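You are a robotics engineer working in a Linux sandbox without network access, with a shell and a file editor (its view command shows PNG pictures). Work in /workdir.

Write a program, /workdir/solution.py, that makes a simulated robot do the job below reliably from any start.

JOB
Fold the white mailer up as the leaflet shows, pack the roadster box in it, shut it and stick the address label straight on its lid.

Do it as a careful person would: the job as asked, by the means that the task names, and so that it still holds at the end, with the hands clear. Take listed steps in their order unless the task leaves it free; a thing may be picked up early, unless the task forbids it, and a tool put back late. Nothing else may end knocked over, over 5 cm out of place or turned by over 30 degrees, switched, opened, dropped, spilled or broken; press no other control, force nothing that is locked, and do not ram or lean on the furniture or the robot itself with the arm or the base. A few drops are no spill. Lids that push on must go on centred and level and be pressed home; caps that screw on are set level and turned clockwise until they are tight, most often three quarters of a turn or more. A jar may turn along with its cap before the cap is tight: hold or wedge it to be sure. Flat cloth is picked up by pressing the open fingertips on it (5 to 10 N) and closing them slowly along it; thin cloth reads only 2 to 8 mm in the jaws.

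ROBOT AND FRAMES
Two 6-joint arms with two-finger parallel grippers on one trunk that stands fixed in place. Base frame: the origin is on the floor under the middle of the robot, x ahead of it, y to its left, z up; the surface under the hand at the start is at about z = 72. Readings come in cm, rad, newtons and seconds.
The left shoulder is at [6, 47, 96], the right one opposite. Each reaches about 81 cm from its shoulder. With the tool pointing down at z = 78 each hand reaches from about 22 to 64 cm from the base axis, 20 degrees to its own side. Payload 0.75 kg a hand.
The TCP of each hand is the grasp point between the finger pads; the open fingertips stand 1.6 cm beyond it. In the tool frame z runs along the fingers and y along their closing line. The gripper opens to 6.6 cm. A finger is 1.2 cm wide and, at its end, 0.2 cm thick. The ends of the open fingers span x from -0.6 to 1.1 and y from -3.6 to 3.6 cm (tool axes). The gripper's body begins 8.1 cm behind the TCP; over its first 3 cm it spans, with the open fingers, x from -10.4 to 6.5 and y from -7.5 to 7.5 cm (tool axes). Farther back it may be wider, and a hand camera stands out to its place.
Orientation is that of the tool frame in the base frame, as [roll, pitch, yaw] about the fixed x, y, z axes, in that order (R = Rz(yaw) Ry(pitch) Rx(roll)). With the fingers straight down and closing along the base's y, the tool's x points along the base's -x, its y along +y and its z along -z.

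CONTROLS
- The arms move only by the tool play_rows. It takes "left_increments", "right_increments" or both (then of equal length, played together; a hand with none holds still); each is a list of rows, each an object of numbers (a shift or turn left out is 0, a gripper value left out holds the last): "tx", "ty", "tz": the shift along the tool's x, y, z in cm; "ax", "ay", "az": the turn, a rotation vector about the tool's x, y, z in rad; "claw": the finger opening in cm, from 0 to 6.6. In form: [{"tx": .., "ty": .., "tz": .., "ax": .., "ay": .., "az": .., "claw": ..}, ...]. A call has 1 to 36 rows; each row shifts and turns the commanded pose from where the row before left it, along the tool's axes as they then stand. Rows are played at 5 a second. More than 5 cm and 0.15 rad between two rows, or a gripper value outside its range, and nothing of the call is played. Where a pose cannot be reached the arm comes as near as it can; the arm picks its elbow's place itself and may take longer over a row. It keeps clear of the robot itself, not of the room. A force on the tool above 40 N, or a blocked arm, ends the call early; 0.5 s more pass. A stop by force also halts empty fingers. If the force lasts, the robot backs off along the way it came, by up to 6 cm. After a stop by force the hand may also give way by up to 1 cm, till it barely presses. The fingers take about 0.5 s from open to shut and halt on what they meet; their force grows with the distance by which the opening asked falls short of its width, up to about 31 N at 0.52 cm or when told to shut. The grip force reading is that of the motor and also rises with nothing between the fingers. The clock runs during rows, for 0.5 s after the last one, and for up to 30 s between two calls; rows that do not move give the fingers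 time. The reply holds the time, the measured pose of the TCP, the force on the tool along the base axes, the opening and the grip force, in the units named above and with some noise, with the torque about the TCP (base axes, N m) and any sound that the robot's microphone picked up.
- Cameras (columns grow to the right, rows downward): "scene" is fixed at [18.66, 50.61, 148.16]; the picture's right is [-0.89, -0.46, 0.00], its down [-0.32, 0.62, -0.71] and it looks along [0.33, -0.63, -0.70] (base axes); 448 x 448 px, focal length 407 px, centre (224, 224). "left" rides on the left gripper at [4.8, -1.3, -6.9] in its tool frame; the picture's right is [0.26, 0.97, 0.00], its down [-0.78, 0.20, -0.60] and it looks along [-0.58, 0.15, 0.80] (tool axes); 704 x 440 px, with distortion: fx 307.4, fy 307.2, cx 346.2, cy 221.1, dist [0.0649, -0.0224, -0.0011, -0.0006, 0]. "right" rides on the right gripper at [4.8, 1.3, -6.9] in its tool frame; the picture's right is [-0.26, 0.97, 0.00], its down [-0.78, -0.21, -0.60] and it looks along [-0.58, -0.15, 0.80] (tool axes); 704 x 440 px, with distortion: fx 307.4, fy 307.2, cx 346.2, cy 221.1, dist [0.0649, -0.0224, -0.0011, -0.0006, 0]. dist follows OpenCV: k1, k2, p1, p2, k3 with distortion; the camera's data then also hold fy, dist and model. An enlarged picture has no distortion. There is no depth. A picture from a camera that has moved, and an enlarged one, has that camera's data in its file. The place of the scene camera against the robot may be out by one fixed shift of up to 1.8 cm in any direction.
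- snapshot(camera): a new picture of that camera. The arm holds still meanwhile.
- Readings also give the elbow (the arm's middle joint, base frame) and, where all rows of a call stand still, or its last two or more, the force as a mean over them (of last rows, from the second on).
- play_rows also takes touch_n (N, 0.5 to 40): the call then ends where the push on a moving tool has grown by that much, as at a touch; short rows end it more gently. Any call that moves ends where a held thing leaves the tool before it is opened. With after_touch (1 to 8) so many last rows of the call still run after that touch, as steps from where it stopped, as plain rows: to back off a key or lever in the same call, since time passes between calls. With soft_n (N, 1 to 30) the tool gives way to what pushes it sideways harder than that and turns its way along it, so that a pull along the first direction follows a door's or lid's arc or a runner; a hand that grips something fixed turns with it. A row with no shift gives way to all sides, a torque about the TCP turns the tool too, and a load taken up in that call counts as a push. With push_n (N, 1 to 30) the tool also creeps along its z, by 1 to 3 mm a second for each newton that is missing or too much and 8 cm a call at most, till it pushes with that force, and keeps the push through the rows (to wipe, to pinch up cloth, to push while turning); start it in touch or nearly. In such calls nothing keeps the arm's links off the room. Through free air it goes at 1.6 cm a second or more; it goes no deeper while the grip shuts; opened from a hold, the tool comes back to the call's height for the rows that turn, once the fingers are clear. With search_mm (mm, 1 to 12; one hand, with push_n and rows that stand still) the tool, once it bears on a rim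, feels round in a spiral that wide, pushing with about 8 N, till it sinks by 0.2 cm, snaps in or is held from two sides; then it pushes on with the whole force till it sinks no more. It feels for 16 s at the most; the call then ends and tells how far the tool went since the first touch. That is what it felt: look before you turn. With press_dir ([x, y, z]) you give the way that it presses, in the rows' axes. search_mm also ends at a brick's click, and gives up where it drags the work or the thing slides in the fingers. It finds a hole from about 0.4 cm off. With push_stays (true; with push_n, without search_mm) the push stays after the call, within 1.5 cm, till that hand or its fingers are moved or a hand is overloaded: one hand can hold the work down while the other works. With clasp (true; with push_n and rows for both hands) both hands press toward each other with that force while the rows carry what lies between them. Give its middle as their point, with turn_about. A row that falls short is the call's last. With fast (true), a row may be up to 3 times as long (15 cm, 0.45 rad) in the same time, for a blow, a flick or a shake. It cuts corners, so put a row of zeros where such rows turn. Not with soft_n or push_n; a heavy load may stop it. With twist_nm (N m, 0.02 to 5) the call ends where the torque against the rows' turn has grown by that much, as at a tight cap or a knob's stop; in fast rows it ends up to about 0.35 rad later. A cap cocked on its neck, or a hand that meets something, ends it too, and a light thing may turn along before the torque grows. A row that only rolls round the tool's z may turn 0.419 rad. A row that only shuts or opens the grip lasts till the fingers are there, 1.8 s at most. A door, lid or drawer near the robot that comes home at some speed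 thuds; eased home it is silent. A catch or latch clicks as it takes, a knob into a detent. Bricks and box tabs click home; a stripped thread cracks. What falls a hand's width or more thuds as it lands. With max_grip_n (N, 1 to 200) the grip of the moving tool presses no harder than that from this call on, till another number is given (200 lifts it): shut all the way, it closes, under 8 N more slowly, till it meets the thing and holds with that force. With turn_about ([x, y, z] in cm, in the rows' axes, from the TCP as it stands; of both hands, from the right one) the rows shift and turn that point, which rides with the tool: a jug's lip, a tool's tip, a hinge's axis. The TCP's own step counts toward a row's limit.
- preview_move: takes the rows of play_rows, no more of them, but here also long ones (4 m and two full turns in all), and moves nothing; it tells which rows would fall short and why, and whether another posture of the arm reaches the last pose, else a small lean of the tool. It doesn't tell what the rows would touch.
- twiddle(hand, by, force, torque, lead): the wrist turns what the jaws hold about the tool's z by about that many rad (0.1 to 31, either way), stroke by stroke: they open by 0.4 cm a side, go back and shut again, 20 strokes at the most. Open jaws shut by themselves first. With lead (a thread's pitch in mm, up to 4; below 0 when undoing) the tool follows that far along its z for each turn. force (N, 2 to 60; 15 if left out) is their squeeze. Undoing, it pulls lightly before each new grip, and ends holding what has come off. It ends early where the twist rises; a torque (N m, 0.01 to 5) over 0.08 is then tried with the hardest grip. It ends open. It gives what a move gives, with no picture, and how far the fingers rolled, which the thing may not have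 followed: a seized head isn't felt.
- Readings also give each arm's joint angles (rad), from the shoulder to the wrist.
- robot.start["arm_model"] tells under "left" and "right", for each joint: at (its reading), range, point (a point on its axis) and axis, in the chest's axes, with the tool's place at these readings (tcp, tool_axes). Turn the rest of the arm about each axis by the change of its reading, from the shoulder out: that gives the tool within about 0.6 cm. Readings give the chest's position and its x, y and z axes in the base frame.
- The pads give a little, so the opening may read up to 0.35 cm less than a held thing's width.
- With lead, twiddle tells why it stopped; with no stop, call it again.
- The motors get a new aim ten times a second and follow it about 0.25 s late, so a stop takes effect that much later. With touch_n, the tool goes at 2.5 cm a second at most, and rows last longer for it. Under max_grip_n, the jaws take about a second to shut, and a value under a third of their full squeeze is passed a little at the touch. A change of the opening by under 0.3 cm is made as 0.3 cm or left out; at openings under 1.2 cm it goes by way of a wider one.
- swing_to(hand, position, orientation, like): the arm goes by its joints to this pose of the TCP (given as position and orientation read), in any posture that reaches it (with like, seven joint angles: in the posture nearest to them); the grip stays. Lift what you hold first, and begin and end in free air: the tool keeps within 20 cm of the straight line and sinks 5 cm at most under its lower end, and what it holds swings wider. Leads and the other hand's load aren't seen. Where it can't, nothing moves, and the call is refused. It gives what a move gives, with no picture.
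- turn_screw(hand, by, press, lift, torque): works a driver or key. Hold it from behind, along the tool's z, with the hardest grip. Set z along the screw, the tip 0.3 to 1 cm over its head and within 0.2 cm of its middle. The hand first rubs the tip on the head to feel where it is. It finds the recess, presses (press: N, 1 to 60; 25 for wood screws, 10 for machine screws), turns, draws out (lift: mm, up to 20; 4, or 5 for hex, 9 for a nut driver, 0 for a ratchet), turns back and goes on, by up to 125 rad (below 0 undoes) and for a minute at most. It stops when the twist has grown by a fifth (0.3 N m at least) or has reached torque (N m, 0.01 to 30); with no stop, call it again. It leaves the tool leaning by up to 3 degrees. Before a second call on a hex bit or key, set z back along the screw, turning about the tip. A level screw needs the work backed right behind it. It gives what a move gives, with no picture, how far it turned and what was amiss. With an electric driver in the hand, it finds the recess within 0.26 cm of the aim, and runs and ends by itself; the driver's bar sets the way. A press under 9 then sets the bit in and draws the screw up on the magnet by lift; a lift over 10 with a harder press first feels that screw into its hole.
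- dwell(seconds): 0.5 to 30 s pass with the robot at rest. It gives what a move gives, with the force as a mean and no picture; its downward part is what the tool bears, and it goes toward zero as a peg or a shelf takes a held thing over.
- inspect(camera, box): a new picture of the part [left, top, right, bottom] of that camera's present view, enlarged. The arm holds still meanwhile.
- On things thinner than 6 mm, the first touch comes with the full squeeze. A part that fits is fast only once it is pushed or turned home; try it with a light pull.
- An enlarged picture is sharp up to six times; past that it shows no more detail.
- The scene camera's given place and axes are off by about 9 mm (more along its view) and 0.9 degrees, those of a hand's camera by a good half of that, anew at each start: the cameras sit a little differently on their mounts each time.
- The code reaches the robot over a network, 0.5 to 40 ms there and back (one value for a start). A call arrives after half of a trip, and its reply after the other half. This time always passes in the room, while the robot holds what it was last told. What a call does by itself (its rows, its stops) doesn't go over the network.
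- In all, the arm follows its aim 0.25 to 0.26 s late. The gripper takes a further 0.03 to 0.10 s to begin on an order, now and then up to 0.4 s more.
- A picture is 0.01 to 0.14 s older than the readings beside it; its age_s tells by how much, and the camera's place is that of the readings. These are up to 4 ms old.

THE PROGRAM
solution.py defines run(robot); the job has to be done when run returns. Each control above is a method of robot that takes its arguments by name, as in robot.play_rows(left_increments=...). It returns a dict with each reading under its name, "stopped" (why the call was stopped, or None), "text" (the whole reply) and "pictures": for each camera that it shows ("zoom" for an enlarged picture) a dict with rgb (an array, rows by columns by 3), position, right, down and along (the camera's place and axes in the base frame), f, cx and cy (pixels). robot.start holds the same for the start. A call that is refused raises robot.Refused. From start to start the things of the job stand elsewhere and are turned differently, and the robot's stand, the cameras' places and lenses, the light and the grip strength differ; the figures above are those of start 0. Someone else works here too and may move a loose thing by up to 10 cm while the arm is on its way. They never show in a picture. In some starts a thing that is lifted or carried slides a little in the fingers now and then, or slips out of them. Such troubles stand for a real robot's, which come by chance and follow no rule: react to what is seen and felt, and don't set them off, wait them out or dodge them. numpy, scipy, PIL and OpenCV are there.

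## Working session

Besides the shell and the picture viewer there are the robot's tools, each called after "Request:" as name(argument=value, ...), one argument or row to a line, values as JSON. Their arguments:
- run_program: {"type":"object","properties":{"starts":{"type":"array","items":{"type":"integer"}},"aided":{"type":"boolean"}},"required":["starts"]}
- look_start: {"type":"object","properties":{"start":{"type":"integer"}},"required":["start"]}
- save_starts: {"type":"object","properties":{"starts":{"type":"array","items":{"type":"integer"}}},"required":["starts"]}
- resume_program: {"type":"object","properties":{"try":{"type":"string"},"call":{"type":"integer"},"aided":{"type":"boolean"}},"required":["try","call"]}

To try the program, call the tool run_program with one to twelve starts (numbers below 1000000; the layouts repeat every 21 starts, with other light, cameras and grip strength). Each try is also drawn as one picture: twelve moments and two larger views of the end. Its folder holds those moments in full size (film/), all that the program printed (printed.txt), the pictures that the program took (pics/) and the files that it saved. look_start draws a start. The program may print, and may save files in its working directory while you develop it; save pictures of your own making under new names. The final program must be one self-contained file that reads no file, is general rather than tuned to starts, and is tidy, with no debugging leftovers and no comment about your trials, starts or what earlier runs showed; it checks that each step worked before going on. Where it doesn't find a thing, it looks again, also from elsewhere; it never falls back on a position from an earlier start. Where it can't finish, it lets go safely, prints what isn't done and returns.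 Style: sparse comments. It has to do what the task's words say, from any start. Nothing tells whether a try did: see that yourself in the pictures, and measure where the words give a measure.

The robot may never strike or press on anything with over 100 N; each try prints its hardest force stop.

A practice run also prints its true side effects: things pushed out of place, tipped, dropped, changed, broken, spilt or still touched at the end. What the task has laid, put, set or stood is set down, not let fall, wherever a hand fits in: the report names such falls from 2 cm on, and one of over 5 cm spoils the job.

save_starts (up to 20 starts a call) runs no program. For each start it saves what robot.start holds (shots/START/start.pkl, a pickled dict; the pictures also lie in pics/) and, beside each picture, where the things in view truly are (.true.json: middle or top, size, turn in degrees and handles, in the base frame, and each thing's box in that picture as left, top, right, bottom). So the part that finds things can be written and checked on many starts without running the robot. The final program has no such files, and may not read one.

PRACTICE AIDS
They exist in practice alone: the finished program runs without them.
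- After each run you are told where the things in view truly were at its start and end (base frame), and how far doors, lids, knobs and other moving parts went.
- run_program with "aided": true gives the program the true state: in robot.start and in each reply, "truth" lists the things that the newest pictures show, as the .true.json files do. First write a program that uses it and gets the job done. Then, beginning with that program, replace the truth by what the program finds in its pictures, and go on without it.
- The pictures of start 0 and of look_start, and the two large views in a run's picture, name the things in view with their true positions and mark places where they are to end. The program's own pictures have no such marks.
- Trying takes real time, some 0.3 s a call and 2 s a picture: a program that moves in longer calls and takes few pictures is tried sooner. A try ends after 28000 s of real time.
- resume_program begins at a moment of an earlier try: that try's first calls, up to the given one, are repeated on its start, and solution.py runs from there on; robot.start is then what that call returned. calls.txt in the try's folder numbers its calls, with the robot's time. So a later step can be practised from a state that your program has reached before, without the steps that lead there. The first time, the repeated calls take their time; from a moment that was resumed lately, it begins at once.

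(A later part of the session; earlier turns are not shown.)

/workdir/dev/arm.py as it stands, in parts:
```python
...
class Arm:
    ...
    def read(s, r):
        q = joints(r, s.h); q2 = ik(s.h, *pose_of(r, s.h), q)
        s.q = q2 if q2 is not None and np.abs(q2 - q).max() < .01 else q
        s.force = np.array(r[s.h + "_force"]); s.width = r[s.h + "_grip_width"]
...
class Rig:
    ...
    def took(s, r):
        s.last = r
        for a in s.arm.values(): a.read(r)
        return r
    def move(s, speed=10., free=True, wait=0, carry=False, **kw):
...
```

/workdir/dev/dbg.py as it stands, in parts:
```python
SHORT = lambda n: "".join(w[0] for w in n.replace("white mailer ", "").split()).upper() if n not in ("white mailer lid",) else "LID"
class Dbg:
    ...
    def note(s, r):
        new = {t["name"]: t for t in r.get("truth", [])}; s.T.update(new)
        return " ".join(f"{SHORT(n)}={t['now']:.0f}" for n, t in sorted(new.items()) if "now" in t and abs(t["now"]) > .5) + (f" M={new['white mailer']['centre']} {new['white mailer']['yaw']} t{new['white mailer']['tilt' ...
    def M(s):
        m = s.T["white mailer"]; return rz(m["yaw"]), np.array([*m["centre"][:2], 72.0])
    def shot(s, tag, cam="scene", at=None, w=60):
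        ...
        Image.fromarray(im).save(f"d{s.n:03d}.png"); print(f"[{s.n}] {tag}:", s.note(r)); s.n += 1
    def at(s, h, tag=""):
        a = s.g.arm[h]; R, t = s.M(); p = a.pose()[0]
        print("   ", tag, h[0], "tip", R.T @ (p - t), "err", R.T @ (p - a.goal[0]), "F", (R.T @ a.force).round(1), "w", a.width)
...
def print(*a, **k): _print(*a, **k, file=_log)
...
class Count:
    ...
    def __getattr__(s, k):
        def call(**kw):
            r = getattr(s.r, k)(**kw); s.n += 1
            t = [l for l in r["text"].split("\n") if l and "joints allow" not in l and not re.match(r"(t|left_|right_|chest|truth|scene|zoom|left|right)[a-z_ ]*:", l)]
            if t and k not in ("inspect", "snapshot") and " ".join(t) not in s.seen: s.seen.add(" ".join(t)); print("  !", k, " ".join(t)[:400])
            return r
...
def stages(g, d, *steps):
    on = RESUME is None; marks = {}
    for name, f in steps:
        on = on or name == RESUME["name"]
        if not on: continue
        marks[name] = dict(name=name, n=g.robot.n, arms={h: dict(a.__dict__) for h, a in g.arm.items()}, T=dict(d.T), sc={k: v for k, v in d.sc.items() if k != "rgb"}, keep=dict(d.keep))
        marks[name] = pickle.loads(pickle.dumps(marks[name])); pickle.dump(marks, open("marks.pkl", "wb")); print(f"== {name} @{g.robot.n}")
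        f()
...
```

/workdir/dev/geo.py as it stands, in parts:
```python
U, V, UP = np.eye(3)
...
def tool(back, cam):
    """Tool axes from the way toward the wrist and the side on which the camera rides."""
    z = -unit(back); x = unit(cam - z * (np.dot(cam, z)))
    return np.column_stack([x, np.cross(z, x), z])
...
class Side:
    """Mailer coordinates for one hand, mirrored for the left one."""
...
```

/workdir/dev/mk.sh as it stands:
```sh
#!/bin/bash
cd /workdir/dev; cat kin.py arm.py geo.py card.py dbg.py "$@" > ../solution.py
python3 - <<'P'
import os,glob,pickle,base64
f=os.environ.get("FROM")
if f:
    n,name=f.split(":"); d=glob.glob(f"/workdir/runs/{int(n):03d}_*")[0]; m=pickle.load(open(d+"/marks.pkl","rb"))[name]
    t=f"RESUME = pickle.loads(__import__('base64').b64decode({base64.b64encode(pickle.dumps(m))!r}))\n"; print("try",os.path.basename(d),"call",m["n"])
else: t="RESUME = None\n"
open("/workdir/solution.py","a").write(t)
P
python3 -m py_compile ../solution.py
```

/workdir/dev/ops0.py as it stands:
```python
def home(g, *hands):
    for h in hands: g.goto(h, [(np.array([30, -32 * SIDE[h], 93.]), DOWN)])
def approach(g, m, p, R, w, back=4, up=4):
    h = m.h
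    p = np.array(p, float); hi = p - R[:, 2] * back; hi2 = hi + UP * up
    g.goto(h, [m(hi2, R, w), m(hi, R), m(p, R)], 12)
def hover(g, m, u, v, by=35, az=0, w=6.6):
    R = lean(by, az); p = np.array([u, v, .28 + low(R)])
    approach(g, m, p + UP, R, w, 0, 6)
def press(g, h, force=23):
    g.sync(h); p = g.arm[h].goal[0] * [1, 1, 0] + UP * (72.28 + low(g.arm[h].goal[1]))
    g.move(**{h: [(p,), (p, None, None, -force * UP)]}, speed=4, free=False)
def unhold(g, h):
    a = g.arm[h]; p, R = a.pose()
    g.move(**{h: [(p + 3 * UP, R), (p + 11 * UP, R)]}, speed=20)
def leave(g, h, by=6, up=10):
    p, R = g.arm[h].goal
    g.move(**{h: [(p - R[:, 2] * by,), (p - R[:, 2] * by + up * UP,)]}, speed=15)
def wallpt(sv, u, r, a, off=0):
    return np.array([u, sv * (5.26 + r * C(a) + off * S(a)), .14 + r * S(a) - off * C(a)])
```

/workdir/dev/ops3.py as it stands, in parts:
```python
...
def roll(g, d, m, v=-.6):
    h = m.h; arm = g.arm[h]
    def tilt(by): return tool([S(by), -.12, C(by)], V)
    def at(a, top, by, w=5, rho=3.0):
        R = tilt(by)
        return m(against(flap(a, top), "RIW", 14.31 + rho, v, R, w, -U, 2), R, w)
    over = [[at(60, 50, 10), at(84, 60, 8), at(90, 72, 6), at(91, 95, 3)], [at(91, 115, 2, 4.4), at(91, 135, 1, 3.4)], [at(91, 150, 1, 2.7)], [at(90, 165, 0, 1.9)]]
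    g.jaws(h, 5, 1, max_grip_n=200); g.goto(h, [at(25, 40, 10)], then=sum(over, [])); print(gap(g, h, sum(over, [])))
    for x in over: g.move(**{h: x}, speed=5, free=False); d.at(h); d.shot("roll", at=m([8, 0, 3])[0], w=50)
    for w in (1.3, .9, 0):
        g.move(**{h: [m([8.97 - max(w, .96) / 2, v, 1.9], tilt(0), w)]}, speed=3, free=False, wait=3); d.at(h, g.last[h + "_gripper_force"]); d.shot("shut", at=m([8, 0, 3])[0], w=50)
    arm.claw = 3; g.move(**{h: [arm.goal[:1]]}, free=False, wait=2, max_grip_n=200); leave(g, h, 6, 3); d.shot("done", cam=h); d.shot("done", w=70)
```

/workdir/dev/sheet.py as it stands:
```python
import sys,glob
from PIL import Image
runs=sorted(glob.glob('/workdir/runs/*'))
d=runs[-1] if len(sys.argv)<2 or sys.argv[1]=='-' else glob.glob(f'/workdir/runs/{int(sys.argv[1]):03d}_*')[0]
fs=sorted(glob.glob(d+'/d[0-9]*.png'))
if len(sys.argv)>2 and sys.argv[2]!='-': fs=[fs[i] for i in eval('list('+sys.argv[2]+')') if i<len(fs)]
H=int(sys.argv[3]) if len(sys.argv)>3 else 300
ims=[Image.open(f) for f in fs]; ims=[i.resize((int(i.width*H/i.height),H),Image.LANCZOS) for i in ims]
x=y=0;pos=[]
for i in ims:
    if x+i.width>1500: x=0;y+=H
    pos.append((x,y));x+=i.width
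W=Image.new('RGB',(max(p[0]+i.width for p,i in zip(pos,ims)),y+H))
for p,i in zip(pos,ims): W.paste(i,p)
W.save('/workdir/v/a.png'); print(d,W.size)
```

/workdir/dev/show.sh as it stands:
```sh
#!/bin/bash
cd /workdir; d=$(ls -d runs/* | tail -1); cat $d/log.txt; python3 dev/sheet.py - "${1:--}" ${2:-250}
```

Request:
resume_program(
  try="069_start8",
  call=209,
  aided=true,
)

```text
start 8: the program ran to its end; ended at 335 s after 17 calls; force stops 0; side effects: parcel back is still touched; parcel left dust is still touched; picture: runs/070_start8/film.png
truly, at the start (base frame, cm): white mailer middle [37.9, -1.5, 72.1], turned -85.0 degrees; roadster box middle [53.6, 31.9, 73.7], turned 41.0 degrees; white mailer inside top [38.3, -1.5, 72.3], turned -85.0 degrees; address label middle [52.9, -34.6, 79.5], turned -79.0 degrees; white mailer left outer wall middle [36.9, 9.7, 72.1], turned to -0.0 degrees (shut 90.0, open 0.0); white mailer left wall top middle [36.6, 12.4, 72.1], turned to 0.0 degrees (shut 90.0, open 0.0); white mailer left front ear middle [29.4, 8.5, 72.1], turned to -0.0 degrees (shut 90.0, open 0.0); white mailer left inner wall middle [36.4, 15.1, 72.1], turned to 0.0 degrees (shut 90.0, open 0.0); white mailer left back ear middle [44.4, 9.9, 72.1], turned to 0.0 degrees (shut 90.0, open 0.0); white mailer right front ear middle [31.3, -12.9, 72.1], turned to -0.0 degrees (shut 90.0, open 0.0); white mailer front wall middle [30.3, -2.2, 72.1], turned to 0.0 degrees (shut 90.0, open 0.0); white mailer right outer wall middle [38.9, -12.7, 72.1], turned to -0.0 degrees (shut 90.0, open 0.0); white mailer right wall top middle [39.1, -15.4, 72.1], turned to 0.0 degrees (shut 90.0, open 0.0); white mailer right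 inner wall middle [39.4, -18.1, 72.1], turned to 0.0 degrees (shut 90.0, open 0.0); white mailer back wall middle [45.5, -0.8, 72.1], turned to -0.0 degrees (shut 90.0, open 0.0); white mailer left lid wing middle [52.2, 9.2, 72.1], turned to 0.0 degrees (shut 90.0, open 0.0)
truly, at the end (base frame, cm): white mailer middle [36.6, 0.5, 72.1], turned -90.0 degrees; roadster box middle [53.6, 31.9, 73.7], turned 41.0 degrees; white mailer inside top [37.0, 0.5, 72.3], turned -90.0 degrees; address label middle [52.9, -34.6, 79.5], turned -79.0 degrees; white mailer left back ear middle [41.9, 11.2, 74.4], turned to -1.2 degrees (shut 90.0, open 0.0); white mailer left lid wing middle [42.9, 9.9, 82.1], turned to 4.5 degrees (shut 90.0, open 0.0); white mailer right inner wall middle [36.6, -9.3, 77.1], turned to 63.7 degrees (shut 90.0, open 0.0); white mailer left outer wall middle [36.7, 11.8, 72.2], turned to 1.0 degrees (shut 90.0, open 0.0); white mailer right front ear middle [33.3, -8.4, 74.7], turned to 80.2 degrees (shut 90.0, open 0.0); white mailer left wall top middle [36.7, 14.5, 72.2], turned to 1.3 degrees (shut 90.0, open 0.0); white mailer lid middle [42.9, 0.5, 81.9], turned to -14.4 degrees (shut 90.0, open 0.0); white mailer back wall middle [41.8, 0.5, 74.6], turned to 91.4 degrees (shut 90.0, open 0.0); white mailer right lid wing middle [42.9, -8.9, 82.0], turned to -0.4 degrees (shut 90.0, open 0.0); white mailer right back ear middle [39.5, -8.1, 74.4], turned to 87.2 degrees (shut 90.0, open 0.0); white mailer right wall top middle [36.6, -11.6, 76.0], turned to 49.4 degrees (shut 90.0, open 0.0); white mailer front wall middle [31.1, 0.5, 74.5], turned to 83.7 degrees (shut 90.0, open 0.0)
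truly, parts that move: white mailer left outer wall turns from 90 (shut) to 0 (open) degrees: -0 at the start, -0 to 1 on the way, 1 at the end; white mailer left wall top turns from 90 (shut) to 0 (open) degrees: 0 at the start, 0 to 1.3 on the way, 1.3 at the end; white mailer left front ear turns from 90 (shut) to 0 (open) degrees: -0 at the start, -0 to -0 on the way, -0 at the end; white mailer left inner wall turns from 90 (shut) to 0 (open) degrees: 0 at the start, 0 to 0.2 on the way, 0.2 at the end; white mailer left back ear turns from 90 (shut) to 0 (open) degrees: 0 at the start, -1.2 to 0 on the way, -1.2 at the end; white mailer right front ear turns from 90 (shut) to 0 (open) degrees: -0 at the start, -0 to 95.9 on the way, 80.2 at the end; white mailer front wall turns from 90 (shut) to 0 (open) degrees: 0 at the start, 0 to 84.8 on the way, 83.7 at the end; white mailer right outer wall turns from 90 (shut) to 0 (open) degrees: -0 at the start, -0 to 90.6 on the way, 46.7 at the end
```

```bash
cd /workdir; dev/show.sh "[3,4,5,6]" 400 | cut -c1-400
```

```text
t: 322.5
left_position: [44.44, 10.15, 77.19]
left_orientation: [-3.138, 1.082, 1.674]
left_force: [1.1, -0.3, 23.2]
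left_moment: [-0.02, -0.05, 0.1]
left_grip_width: 0.17
left_gripper_force: 33.0
left_joint angles: [0.483, 0.815, 0.0, 1.78, 1.798, 0.859, -2.529]
left_elbow: [28.9, 34.89, 112.21]
right_position: [35.23, -7.32, 81.44]
right_orientation: [-3.033, -0.138, -0.014]
right_force: [0.2, 0.6, 2.7]
right_moment: [-0.06, 0.04, 0.01]
right_grip_width: 0.0
right_gripper_force: 24.1
right_joint angles: [0.956, 0.569, 0.0, 1.602, -0.073, 0.805, -2.133]
right_elbow: [18.2, -29.71, 118.09]
right joints allow a turn about the tool's z of: [5.061, -0.873]
chest position: [-0.01, -0.0, 96.01]
chest axes: [[1.0, 0.0, 0.0003], [0.0, 1.0, 0.0001], [-0.0003, -0.0001, 1.0]]
['stopped', 'text', 't', 'left_position', 'left_orientation', 'left_force', 'left_moment', 'left_grip_width', 'left_gripper_force', 'left_joint angles', 'left_elbow', 'right_position', 'right_orientation', 'right_force', 'right_moment', 'right_grip_width', 'right_gripper_force', 'right_joint angles', 'right_elbow', "right joints allow a turn about the tool's z of", 'chest position', 'chest axes', 
     r tip [ 8.26 -0.69  5.38] err [-0.04 -0.09  0.23] F [-0.8 -0.2 10. ] w 0.0
[0] press: BW=92 FW=84 LBE=-1 LLW=4 LOW=1 LID=-14 RBE=88 RFE=81 RIW=68 ROW=50 RWT=52 M=[36.7, 0.5, 72.1] -90.0 t0
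     r tip [ 8.27 -0.7   5.35] err [-0.03 -0.1   0.2 ] F [-2.7  1.9 13.4] w 0.0
[1] press: BW=92 FW=84 LBE=-1 LLW=4 LOW=1 LID=-14 RBE=88 RFE=81 RIW=69 ROW=50 RWT=52 M=[36.7, 0.5, 72.1] -90.0 t0
     r tip [ 8.31 -0.72  5.32] err [ 0.01 -0.12  0.17] F [-3.7  2.8 15.9] w 0.0
[2] press: BW=92 FW=84 LBE=-1 LLW=4 LOW=1 LID=-14 RBE=88 RFE=81 RIW=70 ROW=49 RWT=52 M=[36.7, 0.5, 72.1] -90.0 t0
     r tip [ 8.34 -0.72  5.28] err [ 0.04 -0.12  0.13] F [-7.4  6.1 22.4] w 0.0
[3] press: BW=92 FW=85 LBE=-1 LLW=4 LOW=1 LID=-14 RBE=87 RFE=81 RIW=70 ROW=49 RWT=51 M=[36.7, 0.5, 72.1] -90.0 t0
[4] rest: BW=91 LBE=-1 LLW=4 LOW=1 LWT=1 LID=-14 RBE=87 RFE=80 RIW=64 ROW=47 RWT=49 M=[36.6, 0.5, 72.1] -90.0 t0
  ! play_rows right hand out of reach, approached as far as the arm can: row 13 (row 13: joint 6 at its end (1 is at the shoulder); short by 0.3 cm and 0.052 rad)
STOPPED the right hand did not get there 
     l tip [-7.18  5.3   2.97] err [-0.27 -0.17 -0.07] F [ 0.6  0.7 24.1] w 0.17
     r tip [ 4.46 -0.45  7.92] err [ 1.46 -0.55 -0.08] F [ 4.9 -2.8  0.7] w 5.08
[5] stop: BW=91 FW=84 LBE=-1 LLW=4 LOW=1 LWT=1 LID=-14 RBE=87 RFE=80 RIW=64 RWT=49 M=[36.6, 0.5, 72.1] -90.0 t0
[6] stop: BW=91 FW=84 LBE=-1 LLW=4 LOW=1 LWT=1 LID=-14 RBE=87 RFE=80 RIW=64 RWT=49 M=[36.6, 0.5, 72.1] -90.0 t0
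[7] stop: BW=91 FW=84 LBE=-1 LLW=4 LOW=1 LWT=1 LID=-14 RBE=87 RFE=80 RIW=64 RWT=49 M=[36.6, 0.5, 72.1] -90.0 t0
/workdir/runs/070_start8 (1440, 800)
```

View /workdir/v/a.png

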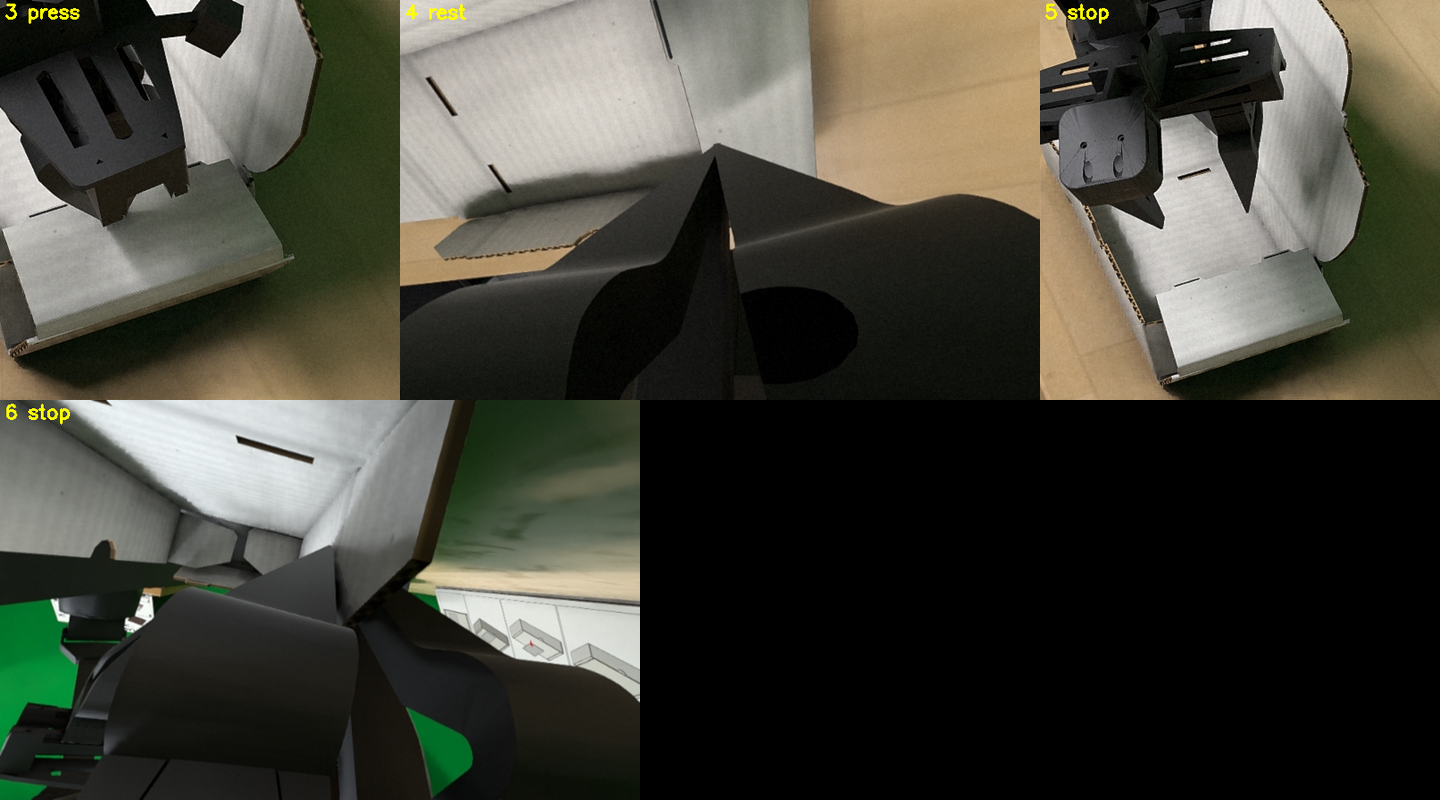

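```bash
cd /workdir/dev; python3 - <<'E'
s=open('dbg.py').read()
s=s.replace("""re.match(r"(t|left_|right_|chest|truth|scene|zoom|left|right)[a-z_ ]*:", l)""","""re.match(r"(t|(left_|right_|chest|truth|scene|zoom|left|right)[a-z_ ]*):", l)""")
s=s.replace(""" and " ".join(t) not in s.seen: s.seen.add(" ".join(t)); print("  !", k, " ".join(t)[:400])""",""": print("  !", s.n, " ".join(t).replace("; the commanded pose is now the measured one", "")[:200])""")
open('dbg.py','w').write(s)
E
cat > e12.py <<'E'
def go(g, d):
    m = Side(d.M(), 1); h = m.h
    roll(g, d, m)
    r = g.robot.inspect(camera="left", box=[200, 120, 340, 240]); Image.fromarray(r["pictures"]["zoom"]["rgb"]).save("d050.png")
    for i in range(3): g.took(g.robot.dwell(seconds=8)); d.shot("later", w=50)
E
FROM=68:roll ./mk.sh ops0.py ops1.py ops2.py ops3.py e12.py
```

```text
try 068_start8 call 175
```

Request:
resume_program(
  try="068_start8",
  call=175,
  aided=true,
)

```text
start 8: the program ran to its end; ended at 340 s after 33 calls; force stops 0; side effects: parcel back is still touched; parcel left dust is still touched; picture: runs/071_start8/film.png
truly, at the start (base frame, cm): white mailer middle [37.9, -1.5, 72.1], turned -85.0 degrees; roadster box middle [53.6, 31.9, 73.7], turned 41.0 degrees; white mailer inside top [38.3, -1.5, 72.3], turned -85.0 degrees; address label middle [52.9, -34.6, 79.5], turned -79.0 degrees; white mailer left outer wall middle [36.9, 9.7, 72.1], turned to -0.0 degrees (shut 90.0, open 0.0); white mailer left wall top middle [36.6, 12.4, 72.1], turned to 0.0 degrees (shut 90.0, open 0.0); white mailer left front ear middle [29.4, 8.5, 72.1], turned to -0.0 degrees (shut 90.0, open 0.0); white mailer left inner wall middle [36.4, 15.1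, 72.1], turned to 0.0 degrees (shut 90.0, open 0.0); white mailer left back ear middle [44.4, 9.9, 72.1], turned to 0.0 degrees (shut 90.0, open 0.0); white mailer right front ear middle [31.3, -12.9, 72.1], turned to -0.0 degrees (shut 90.0, open 0.0); white mailer front wall middle [30.3, -2.2, 72.1], turned to 0.0 degrees (shut 90.0, open 0.0); white mailer right outer wall middle [38.9, -12.7, 72.1], turned to -0.0 degrees (shut 90.0, open 0.0); white mailer right wall top middle [39.1, -15.4, 72.1], turned to 0.0 degrees (shut 90.0, open 0.0); white mailer right inner wall middle [39.4, -18.1, 72.1], turned to 0.0 degrees (shut 90.0, open 0.0); white mailer back wall middle [45.5, -0.8, 72.1], turned to -0.0 degrees (shut 90.0, open 0.0); white mailer left lid wing middle [52.2, 9.2, 72.1], turned to 0.0 degrees (shut 90.0, open 0.0)
truly, at the end (base frame, cm): white mailer middle [36.7, 0.4, 72.2], turned -90.0 degrees; roadster box middle [53.6, 31.9, 73.7], turned 41.0 degrees; white mailer inside top [37.1, 0.4, 72.3], turned -90.0 degrees; address label middle [52.9, -34.6, 79.5], turned -79.0 degrees; white mailer left back ear middle [41.9, 11.2, 74.4], turned to -1.2 degrees (shut 90.0, open 0.0); white mailer left lid wing middle [42.9, 9.9, 82.1], turned to 4.3 degrees (shut 90.0, open 0.0); white mailer left outer wall middle [36.7, 11.7, 72.2], turned to 1.0 degrees (shut 90.0, open 0.0); white mailer right inner wall middle [36.8, -9.0, 77.3], turned to 63.3 degrees (shut 90.0, open 0.0); white mailer left wall top middle [36.7, 14.4, 72.3], turned to 1.3 degrees (shut 90.0, open 0.0); white mailer right lid wing middle [43.1, -8.9, 82.0], turned to -0.4 degrees (shut 90.0, open 0.0); white mailer back wall middle [41.9, 0.5, 74.6], turned to 91.5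 degrees (shut 90.0, open 0.0); white mailer right wall top middle [36.8, -11.3, 76.3], turned to 46.9 degrees (shut 90.0, open 0.0); white mailer lid middle [43.0, 0.5, 81.9], turned to -14.7 degrees (shut 90.0, open 0.0); white mailer left inner wall middle [36.7, 17.1, 72.4], turned to 0.2 degrees (shut 90.0, open 0.0); white mailer right front ear middle [33.4, -8.4, 74.7], turned to 80.9 degrees (shut 90.0, open 0.0); white mailer left front ear middle [31.0, 11.2, 74.4], turned to -4.0 degrees (shut 90.0, open 0.0)
truly, parts that move: white mailer left outer wall turns from 90 (shut) to 0 (open) degrees: -0 at the start, -0 to 1 on the way, 1 at the end; white mailer left wall top turns from 90 (shut) to 0 (open) degrees: 0 at the start, 0 to 1.3 on the way, 1.3 at the end; white mailer left front ear turns from 90 (shut) to 0 (open) degrees: -0 at the start, -4.1 to -0 on the way, -4 at the end; white mailer left inner wall turns from 90 (shut) to 0 (open) degrees: 0 at the start, 0 to 0.2 on the way, 0.2 at the end; white mailer left back ear turns from 90 (shut) to 0 (open) degrees: 0 at the start, -1.2 to 0 on the way, -1.2 at the end; white mailer right front ear turns from 90 (shut) to 0 (open) degrees: -0 at the start, -0 to 95.6 on the way, 80.9 at the end; white mailer front wall turns from 90 (shut) to 0 (open) degrees: 0 at the start, 0 to 83.1 on the way, 83.1 at the end; white mailer right outer wall turns from 90 (shut) to 0 (open) degrees: -0 at the start, -0 to 90.6 on the way, 51.6 at the end
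```

```bash
cd /workdir; dev/show.sh "[7,8,11,12]" 400 | cut -c1-400
```

```text
stand 5.8 gap 10.9 body z 9.9 feeder 16.6 q4..6 [-0.2  0.6 -2.3] [ 0.   0.8 -2.1]
     r tip [ 7.61 -0.5   5.21] err [-0.    0.1   0.25] F [ 6.7 -3.3  4.5] w 4.97
[0] roll: BW=91 FW=80 LBE=-1 LLW=7 LOW=1 LID=-16 RBE=90 RFE=95 RIW=19 ROW=91 RWT=73 M=[36.7, 0.4, 72.1] -90.0 t0
     r tip [ 7.3  -0.39  3.43] err [-0.26  0.11  0.47] F [ 5.1 -3.2  4.8] w 3.39
[1] roll: BW=91 FW=82 LBE=-1 LLW=6 LOW=1 LID=-16 RBE=90 RFE=96 RIW=46 ROW=90 RWT=81 M=[36.7, 0.4, 72.1] -90.0 t0
     r tip [ 7.75 -0.4   2.56] err [-0.07  0.1   0.13] F [ 3.1 -2.4  3.8] w 2.55
[2] roll: BW=91 FW=83 LBE=-1 LLW=6 LOW=1 LID=-16 RBE=90 RFE=92 RIW=65 ROW=90 RWT=85 M=[36.7, 0.4, 72.1] -90.0 t0
     r tip [ 8.09 -0.48  2.26] err [-0.08  0.02  0.15] F [ 0.4 -1.5  2.1] w 1.93
[3] roll: BW=91 FW=83 LBE=-1 LLW=6 LOW=1 LID=-16 RBE=89 RFE=89 RIW=76 ROW=89 RWT=88 M=[36.7, 0.4, 72.1] -90.0 t0
    12.1 r tip [ 8.13 -0.46  2.25] err [-0.19  0.04  0.35] F [ 2.7 -2.3 15.8] w 1.44
[4] shut: BW=91 FW=83 LBE=-1 LLW=6 LOW=1 LID=-16 RBE=90 RFE=90 RIW=95 ROW=90 RWT=74 M=[36.7, 0.4, 72.1] -90.0 t0
  ! 190 stopped in row 3 (right hand): the held thing left the tool
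slip stopped in row 3 (right hand): the held thing left the tool; the commanded pose is now the measured one
    3.4 r tip [ 8.46 -0.39  2.2 ] err [-0.03  0.11  0.3 ] F [ 5.  -3.5  4. ] w 0.91
[5] shut: BW=92 FW=83 LBE=-1 LLW=4 LOW=1 LID=-15 RBE=90 RFE=90 RIW=109 ROW=90 RWT=71 M=[36.8, 0.4, 72.1] -90.0 t0
    32.9 r tip [ 8.46 -0.48  2.19] err [-0.03  0.12  0.29] F [ 6.1 -4.4  5.9] w 0.8
[6] shut: BW=92 FW=83 LBE=-1 LLW=4 LOW=1 LID=-15 RBE=90 RFE=90 RIW=109 ROW=90 RWT=71 M=[36.8, 0.4, 72.1] -90.0 t0
[7] done: BW=92 LBE=-1 LLW=4 LOW=1 LWT=1 LID=-15 RFE=81 RIW=63 ROW=52 RWT=47 M=[36.8, 0.4, 72.2] -90.0 t0
[8] done: BW=92 LBE=-1 LLW=4 LOW=1 LWT=1 LID=-15 RFE=81 RIW=63 ROW=52 RWT=47 M=[36.8, 0.4, 72.2] -90.0 t0
[9] later: BW=92 LBE=-1 LLW=4 LOW=1 LWT=1 LID=-15 RFE=81 RIW=63 ROW=52 RWT=47 M=[36.8, 0.4, 72.2] -90.0 t0
[10] later: BW=92 LBE=-1 LFE=-4 LLW=4 LOW=1 LWT=1 LID=-15 RFE=81 RIW=63 RWT=47 M=[36.7, 0.4, 72.2] -90.0 t0
[11] later: BW=92 LBE=-1 LFE=-4 LLW=4 LOW=1 LWT=1 LID=-15 RFE=81 RIW=63 RWT=47 M=[36.7, 0.4, 72.2] -90.0 t0
/workdir/runs/071_start8 (1440, 800)
```

View /workdir/v/a.png

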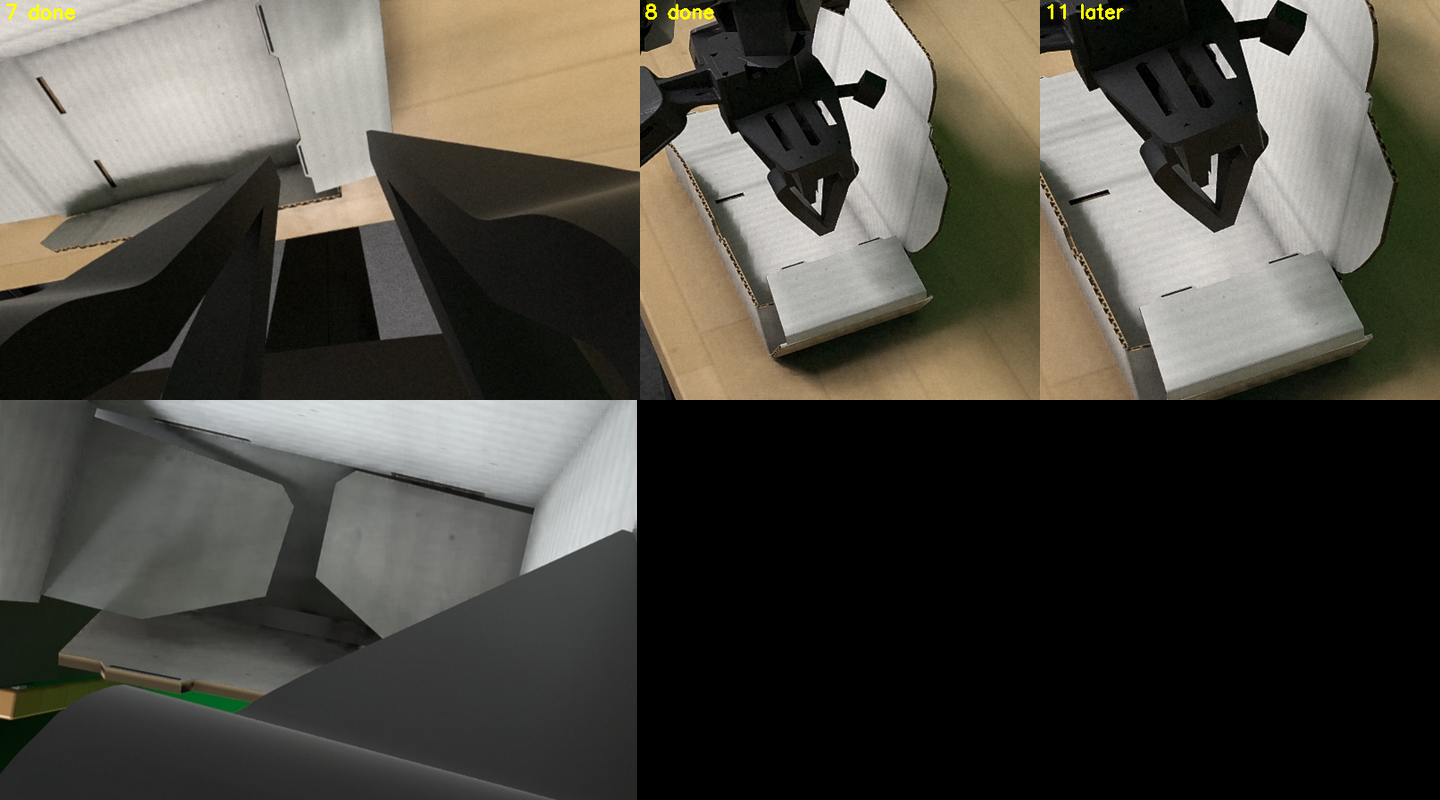

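```bash
cd /workdir/dev; python3 - <<'E'
s=open('ops3.py').read()
i=s.index("    for x in over: g.move(**{h: x}, speed=5, free=False); d.at(h); d.shot(\"roll\"")
s=s[:i]+"    g.move(**{h: sum(over, [])}, speed=5, free=False); d.at(h)\n"
open('ops3.py','w').write(s)
s=open('dbg.py').read()
s=s.replace("    def at(s, h, tag","""    def zoom(s, tag, cam, box):
        r = s.g.robot.inspect(camera=cam, box=box); im = np.ascontiguousarray(r["pictures"]["zoom"]["rgb"]).copy(); cv2.putText(im, f"{s.n} {tag}", (5, 20), 0, .7, (255, 255, 0), 2)
        Image.fromarray(im).save(f"d{s.n:03d}.png"); print(f"[{s.n}] {tag}:", " ".join(f"{SHORT(t['name'])}={t['now']:.1f}" for t in r.get("truth", []) if "now" in t)); s.n += 1; s.note(r)
    def at(s, h, tag""")
open('dbg.py','w').write(s)
E
cat > e12.py <<'E'
def go(g, d):
    m = Side(d.M(), 1); h = m.h; R = tool([0, -.12, 1], V)
    def fin():
        def look(): d.at(h, g.last[h + "_gripper_force"]); d.zoom("tab", "left", [225, 110, 320, 160]); print("   ", d.note(g.robot.snapshot(camera="scene")))
        look()
        for w, F in ((1.5, 0), (1.2, 0), (0, 0), (0, 20)):
            g.move(**{h: [m([8.97 - max(w, .96) / 2, -.6, 2.1], R, w, -F * UP)]}, speed=3, free=False, wait=3); look()
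        for n in (15, 8, 4):
            g.move(**{h: [m([8.49, -.6, 2.1], R, 0, -20 * UP)]}, speed=3, free=False, wait=5, max_grip_n=n); look()
    stages(g, d, ("roll", lambda: roll(g, d, m)), ("fin", fin))
E
FROM=68:roll ./mk.sh ops0.py ops1.py ops2.py ops3.py e12.py
```

```text
try 068_start8 call 175
```

Request:
resume_program(
  try="068_start8",
  call=175,
  aided=true,
)

```text
start 8: the program ran to its end; ended at 320 s after 36 calls; force stops 0; side effects: parcel back is still touched; parcel right side is still touched; parcel right inner is still touched; parcel left dust is still touched; picture: runs/072_start8/film.png
truly, at the start (base frame, cm): white mailer middle [37.9, -1.5, 72.1], turned -85.0 degrees; roadster box middle [53.6, 31.9, 73.7], turned 41.0 degrees; white mailer inside top [38.3, -1.5, 72.3], turned -85.0 degrees; address label middle [52.9, -34.6, 79.5], turned -79.0 degrees; white mailer left outer wall middle [36.9, 9.7, 72.1], turned to -0.0 degrees (shut 90.0, open 0.0); white mailer left wall top middle [36.6, 12.4, 72.1], turned to 0.0 degrees (shut 90.0, open 0.0); white mailer left front ear middle [29.4, 8.5, 72.1], turned to -0.0 degrees (shut 90.0, open 0.0); white mailer left inner wall middle [36.4, 15.1, 72.1], turned to 0.0 degrees (shut 90.0, open 0.0); white mailer left back ear middle [44.4, 9.9, 72.1], turned to 0.0 degrees (shut 90.0, open 0.0); white mailer right front ear middle [31.3, -12.9, 72.1], turned to -0.0 degrees (shut 90.0, open 0.0); white mailer front wall middle [30.3, -2.2, 72.1], turned to 0.0 degrees (shut 90.0, open 0.0); white mailer right outer wall middle [38.9, -12.7, 72.1], turned to -0.0 degrees (shut 90.0, open 0.0); white mailer right wall top middle [39.1, -15.4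, 72.1], turned to 0.0 degrees (shut 90.0, open 0.0); white mailer right inner wall middle [39.4, -18.1, 72.1], turned to 0.0 degrees (shut 90.0, open 0.0); white mailer back wall middle [45.5, -0.8, 72.1], turned to -0.0 degrees (shut 90.0, open 0.0); white mailer left lid wing middle [52.2, 9.2, 72.1], turned to 0.0 degrees (shut 90.0, open 0.0)
truly, at the end (base frame, cm): white mailer middle [36.8, 0.5, 72.1], turned -90.0 degrees; roadster box middle [53.6, 31.9, 73.7], turned 41.0 degrees; white mailer inside top [37.2, 0.5, 72.3], turned -90.0 degrees; address label middle [52.9, -34.6, 79.5], turned -79.0 degrees; white mailer right inner wall middle [36.8, -7.7, 74.8], turned to 111.8 degrees (shut 90.0, open 0.0); white mailer right outer wall middle [36.8, -8.3, 74.6], turned to 90.0 degrees (shut 90.0, open 0.0); white mailer right wall top middle [36.8, -8.0, 77.1], turned to 68.2 degrees (shut 90.0, open 0.0); white mailer right front ear middle [33.5, -8.0, 74.7], turned to 89.5 degrees (shut 90.0, open 0.0); white mailer left back ear middle [42.0, 11.3, 74.4], turned to -1.2 degrees (shut 90.0, open 0.0); white mailer right back ear middle [39.7, -8.0, 74.3], turned to 89.5 degrees (shut 90.0, open 0.0); white mailer left lid wing middle [42.9, 9.9, 82.1], turned to 4.0 degrees (shut 90.0, open 0.0); white mailer left outer wall middle [36.7, 11.8, 72.2], turned to 1.0 degrees (shut 90.0, open 0.0); white mailer left wall top middle [36.7, 14.5, 72.2], turned to 1.3 degrees (shut 90.0, open 0.0); white mailer back wall middle [42.0, 0.5, 74.6], turned to 91.8 degrees (shut 90.0, open 0.0); white mailer right lid wing middle [43.1, -8.9, 82.0], turned to -0.4 degrees (shut 90.0, open 0.0); white mailer front wall middle [31.2, 0.5, 74.5], turned to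 81.9 degrees (shut 90.0, open 0.0)
truly, parts that move: white mailer left outer wall turns from 90 (shut) to 0 (open) degrees: -0 at the start, -0 to 1 on the way, 1 at the end; white mailer left wall top turns from 90 (shut) to 0 (open) degrees: 0 at the start, 0 to 1.3 on the way, 1.3 at the end; white mailer left front ear turns from 90 (shut) to 0 (open) degrees: -0 at the start, -0 to -0 on the way, -0 at the end; white mailer left inner wall turns from 90 (shut) to 0 (open) degrees: 0 at the start, 0 to 0 on the way, 0 at the end; white mailer left back ear turns from 90 (shut) to 0 (open) degrees: 0 at the start, -1.2 to 0 on the way, -1.2 at the end; white mailer right front ear turns from 90 (shut) to 0 (open) degrees: -0 at the start, -0 to 91.8 on the way, 89.5 at the end; white mailer front wall turns from 90 (shut) to 0 (open) degrees: 0 at the start, 0 to 81.9 on the way, 81.9 at the end; white mailer right outer wall turns from 90 (shut) to 0 (open) degrees: -0 at the start, -0 to 90.3 on the way, 90 at the end
```

```bash
cd /workdir; dev/show.sh - 260 | cut -c1-400
```

```text
== roll @175
stand 5.8 gap 10.9 body z 9.9 feeder 16.6 q4..6 [-0.2  0.6 -2.3] [ 0.   0.8 -2.1]
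  ! 180 stopped in row 20 (right hand): the held thing left the tool
slip stopped in row 20 (right hand): the held thing left the tool; the commanded pose is now the measured one
     r tip [ 8.06 -0.38  2.51] err [-0.11  0.22  0.4 ] F [-1.2  1.5  4.5] w 1.78
== fin @184
    1.6 r tip [ 8.06 -0.38  2.51] err [-0.11  0.22  0.4 ] F [-1.2  1.5  4.5] w 1.78
[0] tab: RWT=73.5 RIW=90.5 ROW=88.7 LBE=-1.2 RFE=89.5 RBE=89.4 LLW=5.0 LOW=1.0 BW=91.4 RLW=-0.4 FW=81.3 LID=-15.2
    BW=91 FW=81 LBE=-1 LLW=5 LOW=1 LWT=1 RBE=89 RFE=90 RIW=90 ROW=89 RWT=74 M=[36.8, 0.5, 72.1] -90.0 t0
    5.3 r tip [ 8.29 -0.36  2.45] err [-0.03  0.24  0.35] F [-3.3  2.3  1.2] w 1.33
[1] tab: RWT=72.1 RIW=99.2 ROW=90.3 RFE=91.8 LBE=-1.2 RBE=89.7 LLW=4.9 LOW=1.0 LWT=1.3 BW=91.5 RLW=-0.4 FW=81.6
    BW=92 FW=82 LBE=-1 LLW=5 LOW=1 LWT=1 RBE=90 RFE=92 RIW=99 ROW=90 RWT=72 M=[36.8, 0.5, 72.1] -90.0 t0
  ! 190 stopped in row 3 (right hand): the held thing left the tool
slip stopped in row 3 (right hand): the held thing left the tool; the commanded pose is now the measured one
    2.1 r tip [ 8.39 -0.38  2.31] err [-0.08  0.22  0.21] F [ 6.5 -2.6  3.8] w 1.08
[2] tab: RIW=109.7 ROW=89.8 RWT=67.1 RFE=89.5 LBE=-1.2 RBE=89.5 LLW=4.1 LOW=1.0 LWT=1.3 BW=91.8 RLW=-0.4 FW=81.9
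    BW=92 FW=82 LBE=-1 LLW=4 LOW=1 LWT=1 RBE=90 RFE=90 RIW=110 ROW=90 RWT=67 M=[36.8, 0.5, 72.1] -90.0 t0
    21.5 r tip [ 8.47 -0.36  2.34] err [-0.12  0.24  0.24] F [-6.5  3.6 -3.6] w 0.84
[3] tab: RIW=113.1 ROW=90.1 RWT=66.8 RFE=89.6 LBE=-1.2 RBE=89.6 LLW=4.2 LOW=1.0 LWT=1.3 BW=91.8 RLW=-0.4 FW=81.9
    BW=92 FW=82 LBE=-1 LLW=4 LOW=1 LWT=1 RBE=90 RFE=90 RIW=113 ROW=90 RWT=67 M=[36.8, 0.5, 72.2] -90.0 t0
    21.7 r tip [ 8.46 -0.4   2.3 ] err [-0.13  0.2   0.2 ] F [-6.9  6.  17.9] w 0.84
[4] tab: RIW=112.9 ROW=90.1 RWT=67.1 RFE=89.6 LBE=-1.2 RBE=89.6 LLW=4.0 LOW=1.0 LWT=1.3 BW=91.8 RLW=-0.4 FW=81.8
    BW=92 FW=82 LBE=-1 LLW=4 LOW=1 LWT=1 RBE=90 RFE=90 RIW=113 ROW=90 RWT=67 M=[36.8, 0.5, 72.1] -90.0 t0
    21.6 r tip [ 8.47 -0.41  2.29] err [-0.12  0.19  0.19] F [-6.3  6.3 19.3] w 0.84
[5] tab: RIW=112.3 ROW=90.1 RWT=67.7 RFE=89.6 LBE=-1.2 RBE=89.6 LLW=4.0 LOW=1.0 LWT=1.3 BW=91.8 RLW=-0.4 FW=81.9
    BW=92 FW=82 LBE=-1 LLW=4 LOW=1 LWT=1 RBE=90 RFE=90 RIW=112 ROW=90 RWT=68 M=[36.8, 0.5, 72.1] -90.0 t0
    21.2 r tip [ 8.47 -0.42  2.29] err [-0.12  0.18  0.19] F [-5.8  4.5 20.4] w 0.84
[6] tab: RIW=112.0 ROW=90.1 RWT=68.0 RFE=89.6 LBE=-1.2 RBE=89.6 LLW=4.0 LOW=1.0 LWT=1.3 BW=91.8 RLW=-0.4 FW=81.9
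    BW=92 FW=82 LBE=-1 LLW=4 LOW=1 LWT=1 RBE=90 RFE=90 RIW=112 ROW=90 RWT=68 M=[36.8, 0.5, 72.1] -90.0 t0
    21.7 r tip [ 8.47 -0.43  2.29] err [-0.12  0.17  0.19] F [-5.7  5.5 19.9] w 0.84
[7] tab: RIW=111.8 ROW=90.0 RWT=68.2 RFE=89.5 LBE=-1.2 RBE=89.5 LLW=4.0 LOW=1.0 LWT=1.3 BW=91.8 RLW=-0.4 FW=81.9
    BW=92 FW=82 LBE=-1 LLW=4 LOW=1 LWT=1 RBE=90 RFE=90 RIW=112 ROW=90 RWT=68 M=[36.8, 0.5, 72.1] -90.0 t0
/workdir/runs/072_start8 (1242, 780)
```

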